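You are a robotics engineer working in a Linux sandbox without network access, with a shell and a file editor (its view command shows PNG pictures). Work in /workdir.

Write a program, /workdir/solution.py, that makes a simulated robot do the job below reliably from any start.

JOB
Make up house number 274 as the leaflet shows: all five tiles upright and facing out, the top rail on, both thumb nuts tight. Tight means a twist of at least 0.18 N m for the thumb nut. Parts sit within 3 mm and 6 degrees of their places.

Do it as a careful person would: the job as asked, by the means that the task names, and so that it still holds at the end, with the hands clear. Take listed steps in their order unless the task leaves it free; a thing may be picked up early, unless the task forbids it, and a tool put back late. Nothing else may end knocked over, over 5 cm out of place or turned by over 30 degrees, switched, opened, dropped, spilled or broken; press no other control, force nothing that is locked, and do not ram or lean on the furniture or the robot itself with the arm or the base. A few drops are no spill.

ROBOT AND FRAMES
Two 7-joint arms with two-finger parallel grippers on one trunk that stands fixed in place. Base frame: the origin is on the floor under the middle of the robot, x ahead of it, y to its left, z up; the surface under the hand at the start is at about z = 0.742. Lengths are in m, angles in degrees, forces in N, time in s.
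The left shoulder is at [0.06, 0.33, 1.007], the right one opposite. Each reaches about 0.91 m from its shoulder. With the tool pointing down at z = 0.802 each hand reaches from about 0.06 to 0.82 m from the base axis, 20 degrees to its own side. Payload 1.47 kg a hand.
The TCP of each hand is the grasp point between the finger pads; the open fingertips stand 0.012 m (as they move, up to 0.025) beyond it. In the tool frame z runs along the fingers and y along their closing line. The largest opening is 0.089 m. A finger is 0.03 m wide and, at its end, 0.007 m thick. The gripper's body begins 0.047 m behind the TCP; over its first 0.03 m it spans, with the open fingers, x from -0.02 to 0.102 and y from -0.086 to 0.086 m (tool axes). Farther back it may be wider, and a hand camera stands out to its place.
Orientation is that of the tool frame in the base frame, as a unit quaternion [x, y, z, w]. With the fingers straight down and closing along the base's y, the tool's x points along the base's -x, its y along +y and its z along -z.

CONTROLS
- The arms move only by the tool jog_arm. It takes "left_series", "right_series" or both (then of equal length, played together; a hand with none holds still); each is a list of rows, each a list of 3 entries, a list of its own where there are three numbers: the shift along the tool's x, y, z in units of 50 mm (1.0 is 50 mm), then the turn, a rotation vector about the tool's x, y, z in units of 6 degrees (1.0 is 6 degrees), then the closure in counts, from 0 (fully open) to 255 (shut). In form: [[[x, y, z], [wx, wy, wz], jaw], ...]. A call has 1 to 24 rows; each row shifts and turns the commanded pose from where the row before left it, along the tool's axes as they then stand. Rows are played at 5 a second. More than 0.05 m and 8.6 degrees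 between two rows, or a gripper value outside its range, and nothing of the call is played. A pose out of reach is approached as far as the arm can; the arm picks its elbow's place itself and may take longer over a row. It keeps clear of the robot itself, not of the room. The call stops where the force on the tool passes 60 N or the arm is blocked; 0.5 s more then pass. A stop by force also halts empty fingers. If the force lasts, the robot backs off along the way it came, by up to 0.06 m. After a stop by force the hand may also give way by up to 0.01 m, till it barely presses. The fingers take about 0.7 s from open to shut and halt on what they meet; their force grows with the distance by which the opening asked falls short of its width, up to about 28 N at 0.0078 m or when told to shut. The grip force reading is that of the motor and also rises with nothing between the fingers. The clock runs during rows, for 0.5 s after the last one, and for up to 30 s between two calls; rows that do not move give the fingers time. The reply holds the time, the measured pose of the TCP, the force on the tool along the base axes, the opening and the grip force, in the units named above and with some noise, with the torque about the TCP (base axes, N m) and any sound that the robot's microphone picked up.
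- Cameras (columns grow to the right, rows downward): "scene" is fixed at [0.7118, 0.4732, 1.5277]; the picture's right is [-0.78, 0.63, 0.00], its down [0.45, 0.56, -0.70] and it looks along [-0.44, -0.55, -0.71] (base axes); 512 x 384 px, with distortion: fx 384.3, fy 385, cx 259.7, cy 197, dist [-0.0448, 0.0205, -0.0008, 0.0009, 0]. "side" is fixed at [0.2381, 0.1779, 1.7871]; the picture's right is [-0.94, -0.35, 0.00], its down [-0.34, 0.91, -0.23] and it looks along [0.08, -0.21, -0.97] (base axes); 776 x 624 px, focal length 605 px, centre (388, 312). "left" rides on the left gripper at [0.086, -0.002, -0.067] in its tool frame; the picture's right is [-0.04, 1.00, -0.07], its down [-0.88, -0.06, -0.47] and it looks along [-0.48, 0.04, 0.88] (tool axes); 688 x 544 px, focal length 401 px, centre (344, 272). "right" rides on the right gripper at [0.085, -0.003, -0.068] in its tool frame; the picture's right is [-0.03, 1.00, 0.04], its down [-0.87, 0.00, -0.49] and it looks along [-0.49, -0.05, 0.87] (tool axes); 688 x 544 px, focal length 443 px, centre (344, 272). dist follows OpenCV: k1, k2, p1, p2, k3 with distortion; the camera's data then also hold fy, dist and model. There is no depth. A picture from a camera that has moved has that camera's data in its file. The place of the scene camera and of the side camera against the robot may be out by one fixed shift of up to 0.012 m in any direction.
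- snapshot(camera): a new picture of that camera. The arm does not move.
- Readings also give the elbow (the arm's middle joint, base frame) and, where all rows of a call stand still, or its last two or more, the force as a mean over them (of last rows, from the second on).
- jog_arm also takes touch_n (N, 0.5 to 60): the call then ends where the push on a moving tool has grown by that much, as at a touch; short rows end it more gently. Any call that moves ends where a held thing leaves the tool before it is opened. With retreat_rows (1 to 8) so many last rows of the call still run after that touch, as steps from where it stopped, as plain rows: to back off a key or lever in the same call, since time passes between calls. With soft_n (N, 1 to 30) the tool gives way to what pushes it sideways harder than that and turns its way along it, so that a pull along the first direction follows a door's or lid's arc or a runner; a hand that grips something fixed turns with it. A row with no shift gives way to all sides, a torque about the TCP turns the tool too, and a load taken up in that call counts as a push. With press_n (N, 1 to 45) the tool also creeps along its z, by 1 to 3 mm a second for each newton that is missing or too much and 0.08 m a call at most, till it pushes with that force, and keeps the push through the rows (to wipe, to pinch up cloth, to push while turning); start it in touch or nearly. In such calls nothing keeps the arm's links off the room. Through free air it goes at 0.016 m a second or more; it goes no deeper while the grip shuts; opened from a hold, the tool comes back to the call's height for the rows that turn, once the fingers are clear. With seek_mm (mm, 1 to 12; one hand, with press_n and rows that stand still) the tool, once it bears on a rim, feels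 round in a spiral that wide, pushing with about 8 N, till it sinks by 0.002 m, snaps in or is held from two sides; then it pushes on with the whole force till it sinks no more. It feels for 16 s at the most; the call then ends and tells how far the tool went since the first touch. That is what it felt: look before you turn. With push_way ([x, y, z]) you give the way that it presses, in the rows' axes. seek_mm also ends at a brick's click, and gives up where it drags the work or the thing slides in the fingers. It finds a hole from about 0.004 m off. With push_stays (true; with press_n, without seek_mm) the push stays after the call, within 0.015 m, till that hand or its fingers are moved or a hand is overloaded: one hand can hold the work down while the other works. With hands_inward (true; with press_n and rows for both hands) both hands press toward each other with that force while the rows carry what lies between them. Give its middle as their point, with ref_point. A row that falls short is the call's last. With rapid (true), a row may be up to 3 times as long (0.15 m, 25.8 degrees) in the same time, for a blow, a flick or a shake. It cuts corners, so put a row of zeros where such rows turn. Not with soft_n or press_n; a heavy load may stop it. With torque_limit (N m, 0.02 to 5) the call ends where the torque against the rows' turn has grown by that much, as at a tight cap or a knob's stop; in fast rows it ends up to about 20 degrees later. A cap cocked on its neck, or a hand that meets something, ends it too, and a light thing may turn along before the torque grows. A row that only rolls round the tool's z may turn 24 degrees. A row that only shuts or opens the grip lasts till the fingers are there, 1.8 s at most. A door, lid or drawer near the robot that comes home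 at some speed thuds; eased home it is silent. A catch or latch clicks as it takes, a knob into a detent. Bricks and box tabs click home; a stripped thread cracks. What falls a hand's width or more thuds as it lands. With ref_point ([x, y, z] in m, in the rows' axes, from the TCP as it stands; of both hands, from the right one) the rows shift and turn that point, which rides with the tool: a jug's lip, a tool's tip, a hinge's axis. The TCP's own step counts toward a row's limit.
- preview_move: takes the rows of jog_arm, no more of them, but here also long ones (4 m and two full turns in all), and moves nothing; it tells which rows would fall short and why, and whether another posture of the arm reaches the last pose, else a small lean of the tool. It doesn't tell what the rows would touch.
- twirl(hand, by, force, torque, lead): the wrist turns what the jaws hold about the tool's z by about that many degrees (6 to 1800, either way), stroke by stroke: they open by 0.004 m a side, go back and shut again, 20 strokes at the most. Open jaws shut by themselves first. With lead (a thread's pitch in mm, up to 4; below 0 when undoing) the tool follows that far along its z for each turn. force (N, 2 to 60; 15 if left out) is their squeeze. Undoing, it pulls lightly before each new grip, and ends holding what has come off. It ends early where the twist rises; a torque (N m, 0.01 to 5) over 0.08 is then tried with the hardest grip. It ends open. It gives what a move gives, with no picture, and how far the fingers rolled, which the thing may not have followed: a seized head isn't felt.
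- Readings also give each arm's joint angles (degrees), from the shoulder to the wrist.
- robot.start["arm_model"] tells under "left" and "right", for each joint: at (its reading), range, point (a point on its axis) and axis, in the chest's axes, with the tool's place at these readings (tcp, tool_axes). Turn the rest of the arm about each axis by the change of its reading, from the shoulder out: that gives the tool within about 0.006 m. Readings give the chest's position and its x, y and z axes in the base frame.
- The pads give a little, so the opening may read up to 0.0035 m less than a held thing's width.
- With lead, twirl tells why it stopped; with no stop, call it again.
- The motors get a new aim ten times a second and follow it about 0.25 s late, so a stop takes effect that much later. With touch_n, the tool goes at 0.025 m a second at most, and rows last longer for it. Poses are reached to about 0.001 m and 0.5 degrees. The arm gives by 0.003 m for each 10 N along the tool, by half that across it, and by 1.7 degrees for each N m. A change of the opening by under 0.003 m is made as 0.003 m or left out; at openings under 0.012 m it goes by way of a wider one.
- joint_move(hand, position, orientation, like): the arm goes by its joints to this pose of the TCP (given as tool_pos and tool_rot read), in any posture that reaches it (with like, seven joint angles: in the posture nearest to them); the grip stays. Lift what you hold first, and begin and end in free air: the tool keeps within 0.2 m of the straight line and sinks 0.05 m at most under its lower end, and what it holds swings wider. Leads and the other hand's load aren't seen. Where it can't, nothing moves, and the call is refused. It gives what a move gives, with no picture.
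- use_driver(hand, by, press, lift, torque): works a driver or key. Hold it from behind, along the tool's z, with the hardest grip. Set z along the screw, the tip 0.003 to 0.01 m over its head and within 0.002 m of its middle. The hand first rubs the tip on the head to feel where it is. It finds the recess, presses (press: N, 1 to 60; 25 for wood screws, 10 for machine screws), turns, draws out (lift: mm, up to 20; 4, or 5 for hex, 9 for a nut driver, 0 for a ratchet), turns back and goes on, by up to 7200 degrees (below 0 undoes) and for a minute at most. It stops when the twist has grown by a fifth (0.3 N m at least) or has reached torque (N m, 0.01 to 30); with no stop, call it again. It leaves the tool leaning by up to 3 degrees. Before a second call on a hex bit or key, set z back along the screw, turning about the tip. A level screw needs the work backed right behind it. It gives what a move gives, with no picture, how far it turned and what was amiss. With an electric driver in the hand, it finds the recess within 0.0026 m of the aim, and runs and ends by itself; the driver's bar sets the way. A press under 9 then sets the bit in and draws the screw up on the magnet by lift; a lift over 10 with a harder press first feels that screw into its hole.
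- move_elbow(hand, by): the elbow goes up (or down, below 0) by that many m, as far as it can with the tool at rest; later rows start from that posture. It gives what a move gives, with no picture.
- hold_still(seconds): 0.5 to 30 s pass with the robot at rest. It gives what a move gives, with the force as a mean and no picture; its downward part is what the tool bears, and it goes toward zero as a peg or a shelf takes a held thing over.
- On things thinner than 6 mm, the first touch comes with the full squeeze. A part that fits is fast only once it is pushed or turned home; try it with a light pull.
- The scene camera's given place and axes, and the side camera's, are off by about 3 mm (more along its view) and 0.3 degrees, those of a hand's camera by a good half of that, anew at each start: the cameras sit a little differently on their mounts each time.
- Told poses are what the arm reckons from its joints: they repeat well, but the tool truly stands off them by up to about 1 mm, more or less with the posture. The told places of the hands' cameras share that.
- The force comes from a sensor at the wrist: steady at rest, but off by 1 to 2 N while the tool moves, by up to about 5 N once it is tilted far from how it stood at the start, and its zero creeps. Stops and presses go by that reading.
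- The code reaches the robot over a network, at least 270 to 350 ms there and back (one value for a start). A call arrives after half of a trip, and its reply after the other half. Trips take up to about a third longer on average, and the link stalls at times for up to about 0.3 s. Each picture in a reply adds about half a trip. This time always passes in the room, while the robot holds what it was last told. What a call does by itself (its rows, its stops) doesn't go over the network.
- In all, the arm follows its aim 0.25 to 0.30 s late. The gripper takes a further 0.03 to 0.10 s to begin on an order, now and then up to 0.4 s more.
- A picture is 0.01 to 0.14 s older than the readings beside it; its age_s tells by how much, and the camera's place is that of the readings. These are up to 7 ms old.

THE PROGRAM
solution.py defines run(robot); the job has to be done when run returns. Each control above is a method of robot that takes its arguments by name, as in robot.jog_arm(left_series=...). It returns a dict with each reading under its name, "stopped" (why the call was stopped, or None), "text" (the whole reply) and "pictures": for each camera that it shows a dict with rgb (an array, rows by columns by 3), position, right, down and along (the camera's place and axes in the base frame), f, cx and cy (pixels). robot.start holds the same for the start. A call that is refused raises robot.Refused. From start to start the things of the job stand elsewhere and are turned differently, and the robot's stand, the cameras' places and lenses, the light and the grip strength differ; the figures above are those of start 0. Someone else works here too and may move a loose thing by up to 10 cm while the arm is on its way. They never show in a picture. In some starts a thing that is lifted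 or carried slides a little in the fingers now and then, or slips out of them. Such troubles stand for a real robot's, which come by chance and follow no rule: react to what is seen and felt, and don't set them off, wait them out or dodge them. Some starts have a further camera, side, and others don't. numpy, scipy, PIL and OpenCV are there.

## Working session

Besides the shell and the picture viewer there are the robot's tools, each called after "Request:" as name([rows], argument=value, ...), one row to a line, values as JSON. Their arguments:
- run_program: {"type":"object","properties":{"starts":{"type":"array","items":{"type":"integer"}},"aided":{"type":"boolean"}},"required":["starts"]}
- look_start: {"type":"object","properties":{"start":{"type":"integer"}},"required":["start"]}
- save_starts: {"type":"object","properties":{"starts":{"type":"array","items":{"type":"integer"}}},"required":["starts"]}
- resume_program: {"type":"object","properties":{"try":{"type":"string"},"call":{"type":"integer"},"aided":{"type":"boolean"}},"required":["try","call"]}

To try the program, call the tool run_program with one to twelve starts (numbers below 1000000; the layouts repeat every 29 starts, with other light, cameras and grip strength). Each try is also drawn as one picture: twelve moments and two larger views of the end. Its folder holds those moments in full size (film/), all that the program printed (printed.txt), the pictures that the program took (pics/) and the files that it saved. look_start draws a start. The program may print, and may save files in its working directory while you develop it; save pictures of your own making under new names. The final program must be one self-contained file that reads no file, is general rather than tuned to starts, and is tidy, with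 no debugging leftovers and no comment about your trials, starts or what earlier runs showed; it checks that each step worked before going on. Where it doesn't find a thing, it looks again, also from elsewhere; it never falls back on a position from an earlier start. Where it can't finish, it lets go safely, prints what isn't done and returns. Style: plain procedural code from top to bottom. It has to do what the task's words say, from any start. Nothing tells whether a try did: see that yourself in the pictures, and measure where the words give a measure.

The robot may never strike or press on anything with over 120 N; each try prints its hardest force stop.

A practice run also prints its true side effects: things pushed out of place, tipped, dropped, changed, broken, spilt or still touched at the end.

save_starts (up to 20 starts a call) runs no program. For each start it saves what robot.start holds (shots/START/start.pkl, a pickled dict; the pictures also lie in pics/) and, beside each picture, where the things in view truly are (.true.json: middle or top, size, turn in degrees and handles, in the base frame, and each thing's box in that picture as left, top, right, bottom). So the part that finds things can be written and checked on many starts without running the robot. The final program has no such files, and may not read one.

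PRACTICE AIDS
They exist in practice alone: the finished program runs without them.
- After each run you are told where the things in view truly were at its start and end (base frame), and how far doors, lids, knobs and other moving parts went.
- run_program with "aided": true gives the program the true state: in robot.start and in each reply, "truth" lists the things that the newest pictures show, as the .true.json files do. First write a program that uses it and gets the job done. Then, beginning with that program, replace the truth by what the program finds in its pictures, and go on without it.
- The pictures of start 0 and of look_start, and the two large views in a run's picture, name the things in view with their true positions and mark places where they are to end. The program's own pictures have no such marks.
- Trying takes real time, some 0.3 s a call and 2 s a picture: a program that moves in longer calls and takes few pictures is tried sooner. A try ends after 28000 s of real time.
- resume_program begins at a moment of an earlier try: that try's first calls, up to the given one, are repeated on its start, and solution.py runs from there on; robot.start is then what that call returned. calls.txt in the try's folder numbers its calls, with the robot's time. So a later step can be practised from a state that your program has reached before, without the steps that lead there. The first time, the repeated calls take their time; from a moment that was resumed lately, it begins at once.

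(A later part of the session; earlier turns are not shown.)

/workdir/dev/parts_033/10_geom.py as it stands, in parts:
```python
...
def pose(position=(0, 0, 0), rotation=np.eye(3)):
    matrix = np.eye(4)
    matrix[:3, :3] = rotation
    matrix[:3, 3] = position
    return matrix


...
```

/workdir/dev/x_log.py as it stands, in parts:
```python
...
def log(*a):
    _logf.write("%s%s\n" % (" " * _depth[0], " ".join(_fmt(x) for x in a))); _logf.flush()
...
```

```bash
cd /workdir && cat > dev/f.sh <<'E'
f(){ awk "/#$2 /{f=1} f{print} /#$3 /{exit}" runs/$1/log.txt | grep -v "travel\|>line_up\|<line_up\|>sink\|>see_in\|>still\|>likeliest\|look_at\|>find_[hrn]" | sed -E 's/jog_arm \{[a-z_]*=//; s/torque_limit=0.27/TL/; s/rapid=True/R/; s/the commanded pose.*//; s/^ +//; s/ q \[[^]]*\]//; s/ \(\w+ hand\)//' | cut -c1-${4:-180}; }
E
source dev/f.sh; f 033_start421 198 213; echo ...; f 033_start421 235 243; echo ...; f 033_start421 266 275; echo ...;  f 033_start421 297 298
```

```text
#198 snapshot {camera=right} 
<still_there True RAIL<603.4 66.5 732.5 y-52.4 t0.0@-26> fit0.69
>plan RAIL<603.4 66.5 732.5 y-52.4 t0.0@-26> fit0.69 <703.8 70.9 830.3 y-44.8 t0.0@-90>   [t520 r780]
<plan {hold=<24.0 0.0 30.0 y0.0 t15.0@0> width=0.01936 opening=0.02836 steady=True cost=15.53 hand=left index=246 start=<603.4 66.5 732.5 y-52.4 t0.0@-26> goal=<703.8 70.9 830.3 y-
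>take RAIL<603.4 66.5 732.5 y-52.4 t0.0@-26> fit0.69 {hold=<24.0 0.0 30.0 y0.0 t15.0@0> width=0.01936 opening=0.02836 steady=True cost=15.53 hand=left index=246 start=<603.4 66.5 7
>reach_for RAIL<603.4 66.5 732.5 y-52.4 t0.0@-26> fit0.69 {hold=<24.0 0.0 30.0 y0.0 t15.0@0> width=0.01936 opening=0.02836 steady=True cost=15.53 hand=left index=246 start=<603.4 6
#199 24} <279.4 -480.1 1116.3 y-20.2 t0.2@34> w88.8 F [0.2, 0.1, 0.3] T [-0.01, 0.02, -0.01] 
#200 1} <279.5 -480.0 1116.3 y-20.3 t0.1@-10> w88.8 F [0.2, 0.2, 0.3] T [-0.03, 0.03, -0.01] 
#201 move_elbow {hand=right by=0.2} <279.9 -479.7 1116.1 y-20.1 t0.1@169> w88.8 F [0.1, 0.0, 0.5] T [0.0, 0.01, 0.0] right hand out of reach, approached as far as the arm can: row 
#202 24} <618.0 48.5 872.6 y-52.0 t15.0@-53> w28.3 F [0.4, -0.1, -0.1] T [0.01, 0.07, 0.02] 
#203 2} <618.2 48.8 817.4 y-52.1 t15.0@-53> w28.3 F [0.2, 0.3, 0.3] T [-0.03, 0.05, 0.03] 
#204 snapshot {camera=left} 
<still_there True RAIL<603.4 66.5 732.5 y-52.3 t0.0@-26> fit0.85
#205 5 touch_n=6} <618.8 49.3 794.8 y-52.0 t15.1@-52> w28.3 F [0.3, 0.1, 0.1] T [-0.01, 0.05, 0.03] 
#206 snapshot {camera=left} 
<still_there True RAIL<603.4 66.5 732.6 y-52.3 t0.0@-26> fit0.87
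#207 7 touch_n=6} <618.2 48.4 762.7 y-52.0 t15.0@-53> w28.3 F [0.3, 0.0, 0.3] T [0.01, 0.06, 0.03] 
#208 snapshot {camera=left} 
<still_there True RAIL<603.4 66.5 732.7 y-52.3 t0.0@-26> fit0.81
#209 1} <618.6 48.1 762.6 y-52.0 t15.0@-53> w28.3 F [0.1, 0.0, 0.4] T [0.01, 0.03, 0.03] 
<reach_for True RAIL<603.4 66.5 732.7 y-52.3 t0.0@-26> fit0.81
#210 2} <618.6 48.1 762.6 y-52.0 t15.1@-52> w19.2 F [-0.1, 0.0, 0.5] T [0.02, 0.02, 0.02] 
#211 4} <618.8 48.7 798.0 y-52.0 t15.1@-53> w19.2 F [-0.1, 0.0, -1.7] T [-0.04, -0.03, 0.04] 
<take True RAIL<604.2 67.5 768.0 y-52.3 t0.1@63> fit0.81
>deliver RAIL<604.2 67.5 768.0 y-52.3 t0.1@63> fit0.81 {hold=<24.0 0.0 30.0 y0.0 t15.0@0> width=0.01936 opening=0.02836 steady=True cost=15.53 hand=left index=246 start=<603.4 66.5
>set_rail RAIL<604.2 67.5 768.0 y-52.3 t0.1@63> fit0.81 {hold=<24.0 0.0 30.0 y0.0 t15.0@0> width=0.01936 opening=0.02836 steady=True cost=15.53 hand=left index=246 start=<603.4 66.
#212 12} <619.0 49.5 922.0 y-52.0 t15.1@-52> w0.0 F [0.1, -0.4, 0.3] T [0.06, 0.03, 0.03] stopped in row 5: the held thing left the tool; 
<set_rail None RAIL<604.4 68.4 892.1 y-52.3 t0.0@-26> fit0.81
<deliver False RAIL<604.4 68.4 892.1 y-52.3 t0.0@-26> fit0.81
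>put_down RAIL<604.4 68.4 892.1 y-52.3 t0.0@-26> fit0.81 {hold=<24.0 0.0 30.0 y0.0 t15.0@0> width=0.01936 opening=0.02836 steady=True cost=15.53 hand=left index=246 start=<603.4 66
>deliver RAIL<604.4 68.4 892.1 y-52.3 t0.0@-26> fit0.81 {hold=<24.0 0.0 30.0 y0.0 t15.0@0> width=0.01936 opening=0.02836 steady=True cost=15.53 hand=left index=246 start=<603.4 66.
<deliver False RAIL<604.4 68.4 892.1 y-52.3 t0.0@-26> fit0.81
<put_down False RAIL<604.4 68.4 892.1 y-52.3 t0.0@-26> fit0.81
#213 2} <618.9 49.4 922.0 y-52.0 t15.0@-53> w13.9 F [0.4, -0.1, 0.3] T [0.03, 0.08, 0.02] 
...
#235 snapshot {camera=left} 
<find_holders [HOLDER<440.0 18.4 732.5 y-36.7 t0.0@-37> fit0.86]
<likeliest_place HOLDER<439.9 18.3 732.1 y-36.7 t0.0@-81> fit0.87 HOLDER<440.2 17.8 732.1 y-36.7 t0.0@2> fit0.88
<find_holders [HOLDER<669.0 -176.9 732.5 y-42.3 t0.0@-1> fit0.83]
<likeliest_place HOLDER<669.0 -176.9 732.3 y-42.3 t0.0@55> fit0.83 HOLDER<669.6 -176.6 732.3 y-42.5 t0.0@47> fit0.82
<find_nuts [NUT<472.7 162.4 732.5 y1.0 t0.0@-104> fit0.87]
<likeliest_place NUT<472.7 162.4 732.5 y14.2 t0.0@-41> fit0.87 NUT<472.7 162.3 732.5 y14.1 t0.0@-35> fit0.88
<find_nuts [NUT<875.3 -91.1 732.5 y178.3 t0.0@-129> fit0.84]
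<likeliest_place NUT<875.3 -91.1 732.5 y178.3 t0.0@-129> fit0.84 NUT<875.2 -91.2 732.5 y-108.5 t0.0@130> fit0.84
<find_rails []
<likeliest_place RAIL<702.8 73.9 828.5 y-45.0 t0.0@-90> fit0.58 RAIL<604.4 68.4 892.1 y-52.3 t0.0@-26> fit0.81
<find_again None RAIL<702.8 73.9 828.5 y-45.0 t0.0@-90> fit0.81
>plan RAIL<702.8 73.9 828.5 y-45.0 t0.0@-90> fit0.81 <703.8 70.9 830.3 y-44.8 t0.0@-90>   [t603 r864]
<plan {hold=<-1.0 0.0 30.0 y0.0 t15.0@0> width=0.01936 opening=0.02836 steady=True cost=14.29 hand=left index=244 start=<702.8 73.9 828.5 y-45.0 t0.0@-90> goal=<703.8 70.9 830.3 y-
>take RAIL<702.8 73.9 828.5 y-45.0 t0.0@-90> fit0.81 {hold=<-1.0 0.0 30.0 y0.0 t15.0@0> width=0.01936 opening=0.02836 steady=True cost=14.29 hand=left index=244 start=<702.8 73.9 8
>reach_for RAIL<702.8 73.9 828.5 y-45.0 t0.0@-90> fit0.81 {hold=<-1.0 0.0 30.0 y0.0 t15.0@0> width=0.01936 opening=0.02836 steady=True cost=14.29 hand=left index=244 start=<702.8 7
#236 18} <702.5 75.1 912.8 y-45.1 t14.8@-45> w27.6 F [0.3, -0.3, 0.6] T [0.06, 0.07, 0.04] 
#237 snapshot {camera=left} 
<still_there True RAIL<706.0 77.1 828.5 y-45.1 t0.0@-90> fit0.48
#238 5 touch_n=6} <705.5 77.7 892.1 y-45.0 t14.9@-45> w27.6 F [0.2, -0.3, 0.4] T [0.05, 0.04, 0.04] 
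#239 snapshot {camera=left} 
<still_there True RAIL<706.1 77.2 828.5 y-45.2 t0.0@-90> fit0.49
#240 7 touch_n=6} <705.5 78.2 858.4 y-44.9 t14.8@-45> w27.6 F [0.3, -0.3, 0.4] T [0.05, 0.06, 0.04] 
#241 snapshot {camera=left} 
<still_there True RAIL<697.9 69.1 828.6 y-45.3 t0.0@-90> fit0.80
#242 2} <697.5 69.5 859.5 y-45.1 t14.8@-45> w27.6 F [0.3, -0.1, 0.4] T [0.01, 0.07, 0.04] 
<reach_for True RAIL<697.9 69.1 828.6 y-45.3 t0.0@-90> fit0.80
#243 2} <697.6 69.9 859.1 y-44.9 t14.9@-45> w6.7 F [0.6, 0.2, 0.3] T [-0.01, 0.07, 0.03] 
...
#266 snapshot {camera=left} 
<find_holders [HOLDER<440.0 18.3 732.5 y-36.7 t0.0@-152> fit0.87]
<likeliest_place HOLDER<439.9 18.3 732.1 y-36.7 t0.0@-113> fit0.88 HOLDER<439.9 18.3 732.1 y-36.7 t0.0@-81> fit0.88
<find_holders [HOLDER<669.2 -177.0 732.5 y-42.3 t0.0@-77> fit0.83]
<likeliest_place HOLDER<669.2 -177.1 732.3 y-42.3 t0.0@52> fit0.83 HOLDER<669.0 -176.9 732.3 y-42.3 t0.0@55> fit0.82
<find_nuts [NUT<472.7 162.3 732.5 y1.7 t0.0@6> fit0.86]
<likeliest_place NUT<472.6 162.3 732.5 y14.4 t0.0@-12> fit0.86 NUT<472.7 162.4 732.5 y14.2 t0.0@-41> fit0.88
<find_nuts [NUT<875.4 -91.2 732.5 y178.6 t0.0@-176> fit0.82]
<likeliest_place NUT<875.4 -91.3 732.5 y177.9 t0.0@-148> fit0.82 NUT<875.3 -91.1 732.5 y178.3 t0.0@-129> fit0.84
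<find_rails []
<likeliest_place RAIL<705.3 71.5 828.3 y-45.0 t0.0@-90> fit0.57 RAIL<697.9 69.1 828.6 y-45.3 t0.0@-90> fit0.80
<find_again None RAIL<705.3 71.5 828.3 y-45.0 t0.0@-90> fit0.80
>is_home RAIL<705.3 71.5 828.3 y-45.0 t0.0@-90> fit0.80 <703.8 70.9 830.3 y-44.8 t0.0@-90>   [t682 r942]
#267 24} <597.5 40.6 1141.8 y-143.1 t25.0@48> w88.3 F [0.2, 0.2, 0.7] T [-0.04, 0.05, 0.01] 
#268 5} <635.8 9.5 1011.8 y-143.0 t25.1@48> w88.3 F [-0.3, 0.4, 0.4] T [-0.06, -0.02, -0.02] 
#269 snapshot {camera=left} 
#270 24} <341.6 396.2 1117.8 y-10.5 t4.7@48> w88.3 F [-0.2, -0.5, 0.5] T [0.06, -0.05, 0.02] 
#271 7} <280.5 480.2 1118.1 y20.1 t0.2@-79> w88.3 F [0.0, 0.1, 0.5] T [-0.02, -0.02, 0.02] 
#272 24} <633.2 5.4 992.3 y-84.6 t29.9@32> w88.8 F [-0.6, 0.5, 1.4] T [-0.13, 0.01, -0.07] 
#273 snapshot {camera=right} 
#274 24} <615.8 16.2 987.2 y77.2 t29.8@31> w88.8 F [0.1, 0.1, 0.7] T [-0.04, 0.04, -0.02] 
#275 12} <608.0 22.1 985.5 y148.9 t29.9@31> w88.8 F [-0.2, 0.0, 0.5] T [-0.03, -0.01, -0.03] 
...
#297 snapshot {camera=left} 
<find_holders [HOLDER<440.1 18.4 732.5 y-36.7 t0.0@-86> fit0.87]
<likeliest_place HOLDER<440.1 18.4 732.5 y-36.7 t0.0@-86> fit0.87 HOLDER<439.9 18.3 732.1 y-36.7 t0.0@-113> fit0.88
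<find_holders [HOLDER<669.2 -177.0 732.5 y-42.4 t0.0@-58> fit0.85]
<likeliest_place HOLDER<669.3 -177.0 732.3 y-42.4 t0.0@54> fit0.85 HOLDER<669.2 -177.1 732.3 y-42.3 t0.0@52> fit0.82
<find_nuts [NUT<472.7 162.3 732.5 y1.4 t0.0@35> fit0.87]
<likeliest_place NUT<472.7 162.3 732.5 y14.6 t0.0@12> fit0.87 NUT<472.6 162.3 732.5 y14.4 t0.0@-12> fit0.88
<find_nuts [NUT<875.5 -91.3 732.5 y-165.5 t0.0@117> fit0.84]
<likeliest_place NUT<875.5 -91.3 732.5 y-165.5 t0.0@117> fit0.84 NUT<875.4 -91.3 732.5 y177.9 t0.0@-148> fit0.84
<find_rails []
<likeliest_place RAIL<705.6 71.2 828.7 y-45.0 t0.0@-90> fit0.58 RAIL<705.3 71.5 828.3 y-45.0 t0.0@-90> fit0.46
<find_again None RAIL<705.6 71.2 828.7 y-45.0 t0.0@-90> fit0.46
<fit_rail None
>fit_nut 0   [t774 r1018]
>plan NUT<472.7 162.3 732.5 y14.6 t0.0@12> fit0.88 <602.9 173.8 839.4 y-45.0 t0.0@-90>   [t774 r1018]
<plan {hold=<0.0 0.0 26.8 y0.0 t0.0@0> width=0.0242 opening=0.0362 steady=True cost=14 hand=left index=6 start=<472.7 162.3 732.5 y29.6 t0.0@12> goal=<602.9 173.8 839.4 y-45.0 t0.0
>take NUT<472.7 162.3 732.5 y14.6 t0.0@12> fit0.88 {hold=<0.0 0.0 26.8 y0.0 t0.0@0> width=0.0242 opening=0.0362 steady=True cost=14 hand=left index=6 start=<472.7 162.3 732.5 y29.6
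>reach_for NUT<472.7 162.3 732.5 y14.6 t0.0@12> fit0.88 {hold=<0.0 0.0 26.8 y0.0 t0.0@0> width=0.0242 opening=0.0362 steady=True cost=14 hand=left index=6 start=<472.7 162.3 732.5 
#298 19} <472.6 162.9 815.1 y29.5 t0.2@149> w36.0 F [0.3, 0.1, 0.6] T [-0.02, 0.02, 0.02] 
```

```bash
cd /workdir && source dev/f.sh; f 033_start427 204 237 200; echo; f 033_start427 777 790 200
```

```text
#204 snapshot {camera=right} 
<still_there True RAIL<579.5 89.7 739.0 y-35.6 t0.0@110> fit0.81
>plan RAIL<579.5 89.7 739.0 y-35.6 t0.0@110> fit0.81 <720.7 95.2 842.7 y-45.9 t0.0@172>   [t526 r752]
<plan {hold=<-1.0 0.0 30.1 y0.0 t15.0@0> width=0.02054 opening=0.02954 steady=True cost=14.3 hand=left index=244 start=<579.5 89.7 739.0 y-35.6 t0.0@110> goal=<720.7 95.2 842.7 y-45.9 t0.0@172> drop=0
>take RAIL<579.5 89.7 739.0 y-35.6 t0.0@110> fit0.81 {hold=<-1.0 0.0 30.1 y0.0 t15.0@0> width=0.02054 opening=0.02954 steady=True cost=14.3 hand=left index=244 start=<579.5 89.7 739.0 y-35.6 t0.0@110>
>reach_for RAIL<579.5 89.7 739.0 y-35.6 t0.0@110> fit0.81 {hold=<-1.0 0.0 30.1 y0.0 t15.0@0> width=0.02054 opening=0.02954 steady=True cost=14.3 hand=left index=244 start=<579.5 89.7 739.0 y-35.6 t0.0
#205 24} <278.9 -480.7 1114.8 y-19.8 t0.4@23> w88.8 F [-0.3, -0.2, 0.3] T [0.0, -0.04, 0.0] 
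#206 1} <280.2 -479.9 1117.2 y-20.3 t0.3@124> w88.8 F [-0.2, -0.6, 0.3] T [0.06, -0.04, -0.01] 
#207 move_elbow {hand=right by=0.2} <280.1 -480.1 1117.2 y-20.3 t0.3@106> w88.8 F [-0.5, -0.4, 0.1] T [0.04, -0.1, 0.0] right hand out of reach, approached as far as the arm can: row 1
#208 24} <579.7 89.5 842.8 y-35.3 t15.1@-36> w29.2 F [0.9, 0.3, 0.1] T [-0.03, 0.12, -0.03] 
#209 1} <579.1 88.0 824.8 y-35.5 t15.2@-36> w29.2 F [0.4, 0.1, 0.1] T [-0.02, 0.07, -0.02] 
#210 snapshot {camera=left} 
<still_there True RAIL<578.0 87.6 739.1 y-35.5 t0.0@110> fit0.59
#211 5 touch_n=6} <578.0 85.9 803.4 y-35.3 t15.1@-36> w29.2 F [0.3, 0.3, 0.0] T [-0.05, 0.05, -0.01] 
#212 snapshot {camera=left} 
<still_there True RAIL<578.0 87.6 739.1 y-35.5 t0.0@110> fit0.69
#213 7 touch_n=6} <577.0 88.7 769.1 y-35.4 t14.8@-34> w29.2 F [0.5, 0.3, 0.1] T [-0.04, 0.07, -0.01] 
#214 snapshot {camera=left} 
<still_there True RAIL<577.9 87.5 739.2 y-35.5 t0.0@110> fit0.65
#215 1} <576.9 88.5 769.3 y-35.4 t14.8@-34> w29.2 F [0.4, 0.4, 0.1] T [-0.05, 0.06, -0.01] 
<reach_for True RAIL<577.9 87.5 739.2 y-35.5 t0.0@110> fit0.65
#216 2} <576.9 88.5 769.4 y-35.4 t14.8@-34> w20.4 F [0.3, 0.3, 0.2] T [-0.04, 0.04, -0.01] 
#217 4} <576.3 88.0 804.3 y-35.4 t15.1@-34> w20.4 F [0.6, 0.1, -1.7] T [-0.09, -0.01, -0.02] 
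<take True RAIL<577.6 87.1 774.1 y-35.5 t0.3@162> fit0.65
>deliver RAIL<577.6 87.1 774.1 y-35.5 t0.3@162> fit0.65 {hold=<-1.0 0.0 30.1 y0.0 t15.0@0> width=0.02054 opening=0.02954 steady=True cost=14.3 hand=left index=244 start=<579.5 89.7 739.0 y-35.6 t0.0@1
>set_rail RAIL<577.6 87.1 774.1 y-35.5 t0.3@162> fit0.65 {hold=<-1.0 0.0 30.1 y0.0 t15.0@0> width=0.02054 opening=0.02954 steady=True cost=14.3 hand=left index=244 start=<579.5 89.7 739.0 y-35.6 t0.0@
#218 11} <719.7 95.7 913.3 y-45.8 t14.6@-45> w20.4 F [0.4, 0.4, -1.9] T [-0.16, -0.05, -0.02] 
#219 snapshot {camera=left} 
<see_in_hand None RAIL<720.5 94.5 883.3 y-45.9 t0.4@118> fit0.64
#220 1} <720.2 96.7 907.6 y-45.7 t14.6@-45> w20.4 F [0.5, 0.3, -1.4] T [-0.14, -0.02, -0.02] 
#221 snapshot {camera=left} 
<see_in_hand None RAIL<720.9 95.4 877.8 y-45.9 t0.4@115> fit0.68
#222 2} <719.5 96.0 899.7 y-45.8 t14.7@-45> w20.4 F [0.3, 0.2, -1.7] T [-0.12, -0.06, 0.0] 
#223 11 touch_n=4} <719.3 96.4 878.9 y-45.8 t14.1@-45> w20.4 F [1.1, -0.4, 1.0] T [0.15, 0.23, -0.02] 
<sink 0.006395 RAIL<719.8 95.3 849.1 y-46.0 t0.2@6> fit0.68
#224 12 press_n=8 push_way=[-0.2557, 0.002567, 0.9667] soft_n=2} <719.7 95.8 879.0 y-45.8 t14.3@-45> w20.4 F [0.1, 0.2, 6.3] T [0.17, 0.27, 0.0] 
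#225 14 soft_n=2} <719.5 96.6 914.4 y-46.0 t18.5@-45> w20.4 F [0.3, 0.1, -1.5] T [-0.12, -0.05, -0.01] 
<set_rail None RAIL<721.6 93.9 884.7 y-46.2 t4.2@133> fit0.68
>show RAIL<721.6 93.9 884.7 y-46.2 t4.2@133> fit0.68 {hold=<-1.0 0.0 30.1 y0.0 t15.0@0> width=0.02054 opening=0.02954 steady=True cost=14.3 hand=left index=244 start=<579.5 89.7 739.0 y-35.6 t0.0@110>
#226 5} <639.6 89.6 984.0 y-20.1 t14.7@-19> w20.4 F [0.7, 0.1, -2.0] T [-0.06, -0.04, 0.0] 
#227 19} <637.4 -105.5 1074.7 y-90.4 t30.1@90> w88.8 F [-0.7, -0.3, 0.6] T [0.0, -0.09, -0.08] 
#228 snapshot {camera=right} 
<see_in_hand None RAIL<640.4 88.6 954.1 y-20.5 t3.7@-23> fit0.49
#229 19} <280.0 -479.5 1117.4 y-20.0 t0.3@169> w88.8 F [-0.1, -0.2, 0.3] T [0.02, -0.02, -0.01] 
<show None RAIL<640.3 88.5 954.1 y-20.5 t3.7@-23> fit0.49
>set_rail RAIL<640.3 88.5 954.1 y-20.5 t3.7@-23> fit0.49 {hold=<-1.0 0.0 30.1 y0.0 t15.0@0> width=0.02054 opening=0.02954 steady=True cost=14.3 hand=left index=244 start=<579.5 89.7 739.0 y-35.6 t0.0@
#230 5} <719.2 96.9 913.9 y-45.5 t18.6@-45> w20.4 F [0.3, 0.5, -1.5] T [-0.14, -0.07, -0.01] 
#231 snapshot {camera=left} 
<see_in_hand None RAIL<720.8 94.9 884.0 y-45.7 t0.2@91> fit0.66
#232 1} <718.9 96.9 906.8 y-45.7 t18.4@-44> w20.4 F [0.6, -0.1, -1.7] T [-0.09, -0.02, -0.02] 
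#233 snapshot {camera=left} 
<see_in_hand None RAIL<720.6 95.1 877.4 y-45.7 t0.1@-140> fit0.66
#234 2} <718.7 96.8 898.4 y-45.6 t18.4@-44> w20.4 F [-0.1, 0.3, -1.3] T [-0.12, -0.11, -0.01] 
#235 10 touch_n=4} <719.4 96.1 879.2 y-45.6 t18.0@-44> w20.4 F [0.4, 0.3, 1.4] T [0.09, 0.17, -0.01] 
<sink 0.007099 RAIL<721.0 94.5 849.8 y-45.7 t0.4@-61> fit0.66
#236 12 press_n=8 push_way=[-0.3164, 0.002375, 0.9486] soft_n=2} <719.5 96.0 879.2 y-45.7 t18.3@-44> w20.4 F [0.2, -0.6, 6.8] T [0.13, 0.19, 0.02] 
#237 14 soft_n=2} <719.3 96.5 913.1 y-46.2 t21.8@-44> w20.4 F [0.1, 0.0, -2.0] T [-0.1, -0.09, 0.0] 

#777 19} <279.4 -480.0 1117.0 y-20.1 t0.2@169> w88.8 F [-0.2, 0.2, 0.2] T [-0.05, -0.03, -0.01] 
<show None RAIL<657.0 81.2 953.3 y-20.1 t2.7@29> fit0.85
>set_rail RAIL<657.0 81.2 953.3 y-20.1 t2.7@29> fit0.85 {hold=<-28.0 1.1 32.1 y1.7 t30.1@-5> width=0.02054 opening=0.02954 steady=True cost=17.59 hand=left index=302 start=<721.7 -75.5 739.0 y-45.9 t0
#778 6} <708.5 109.7 914.8 y-45.7 t31.9@-47> w20.4 F [-0.4, 0.4, -3.0] T [-0.1, -0.09, -0.03] 
#779 snapshot {camera=left} 
<see_in_hand None RAIL<721.8 96.1 883.9 y-45.9 t2.3@-150> fit0.71
#780 1} <709.0 109.5 909.5 y-44.6 t31.3@-50> w20.4 F [-0.3, 0.5, -3.5] T [-0.12, -0.09, -0.04] 
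#781 1} <708.9 109.4 908.6 y-44.4 t31.2@-50> w20.4 F [-0.1, 0.7, -3.2] T [-0.12, -0.05, -0.06] 
#782 snapshot {camera=left} 
<see_in_hand None RAIL<721.1 95.2 877.8 y-45.9 t0.2@70> fit0.75
#783 2} <708.7 109.3 899.7 y-44.6 t31.3@-50> w20.4 F [-0.4, 0.5, -2.9] T [-0.08, -0.08, -0.02] 
#784 10 touch_n=4} <709.2 109.0 880.3 y-44.6 t31.3@-50> w20.4 F [-0.4, 0.7, -3.0] T [-0.1, -0.09, -0.03] 
<sink 0.006824 RAIL<721.3 94.7 849.5 y-46.1 t0.3@75> fit0.75
#785 12 press_n=8 push_way=[-0.519, -0.05192, 0.8532] soft_n=2} <710.0 109.8 874.0 y-44.6 t31.7@-50> w20.4 F [-3.1, 2.1, 7.4] T [-0.05, -0.09, -0.08] 
<set_rail <720.7 95.2 842.7 y-45.9 t0.0@172> RAIL<722.4 95.4 843.3 y-46.1 t0.6@124> fit0.75
#786 2} <710.0 109.7 874.0 y-44.5 t31.7@-50> w27.3 F [-0.8, 0.9, -1.2] T [-0.16, -0.16, -0.02] 
#787 4} <710.3 110.7 906.2 y-44.4 t31.4@-50> w27.3 F [-0.9, 0.9, -1.1] T [-0.15, -0.16, -0.02] 
<deliver True RAIL<720.7 95.2 842.7 y-45.9 t0.0@172> fit0.75
>is_home RAIL<720.7 95.2 842.7 y-45.9 t0.0@172> fit0.75 <720.7 95.2 842.7 y-45.9 t0.0@172>   [t1751 r2359]
#788 17} <629.1 97.4 1010.4 y-109.8 t29.8@-19> w88.8 F [-0.5, 1.0, -1.4] T [-0.13, -0.16, -0.09] 
#789 snapshot {camera=left} 
<is_home True RAIL<720.7 95.2 842.7 y-45.9 t0.0@172> fit0.43
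<fit_rail None
>fit_nut 0   [t1755 r2363]
>plan NUT<568.0 398.0 739.0 y2.2 t0.0@41> fit0.78 <613.6 205.8 853.9 y-45.9 t0.0@172>   [t1755 r2363]
<plan {hold=<0.0 0.0 26.9 y0.0 t0.0@0> width=0.02567 opening=0.03767 steady=True cost=14 hand=left index=6 start=<568.0 398.0 739.0 y2.2 t0.0@41> goal=<613.6 205.8 853.9 y-45.9 t0.0@172> drop=0 last=T
>take NUT<568.0 398.0 739.0 y2.2 t0.0@41> fit0.78 {hold=<0.0 0.0 26.9 y0.0 t0.0@0> width=0.02567 opening=0.03767 steady=True cost=14 hand=left index=6 start=<568.0 398.0 739.0 y2.2 t0.0@41> goal=<613.
>reach_for NUT<568.0 398.0 739.0 y2.2 t0.0@41> fit0.78 {hold=<0.0 0.0 26.9 y0.0 t0.0@0> width=0.02567 opening=0.03767 steady=True cost=14 hand=left index=6 start=<568.0 398.0 739.0 y2.2 t0.0@41> goal=
#790 24} <568.5 398.6 878.3 y2.1 t0.3@154> w37.2 F [-0.4, 0.2, -1.2] T [0.01, -0.06, -0.03] 
```

```bash
cd /workdir; wc -l parts/*
```

```text
   29 parts/00_head.py
   72 parts/10_geom.py
  196 parts/20_arm.py
   97 parts/30_shapes.py
  270 parts/40_vision.py
  124 parts/45_move.py
  178 parts/50_find.py
   38 parts/55_survey.py
   76 parts/57_read.py
  226 parts/60_plan.py
  161 parts/62_track.py
  259 parts/65_handle.py
   66 parts/70_job.py
 1792 total
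```

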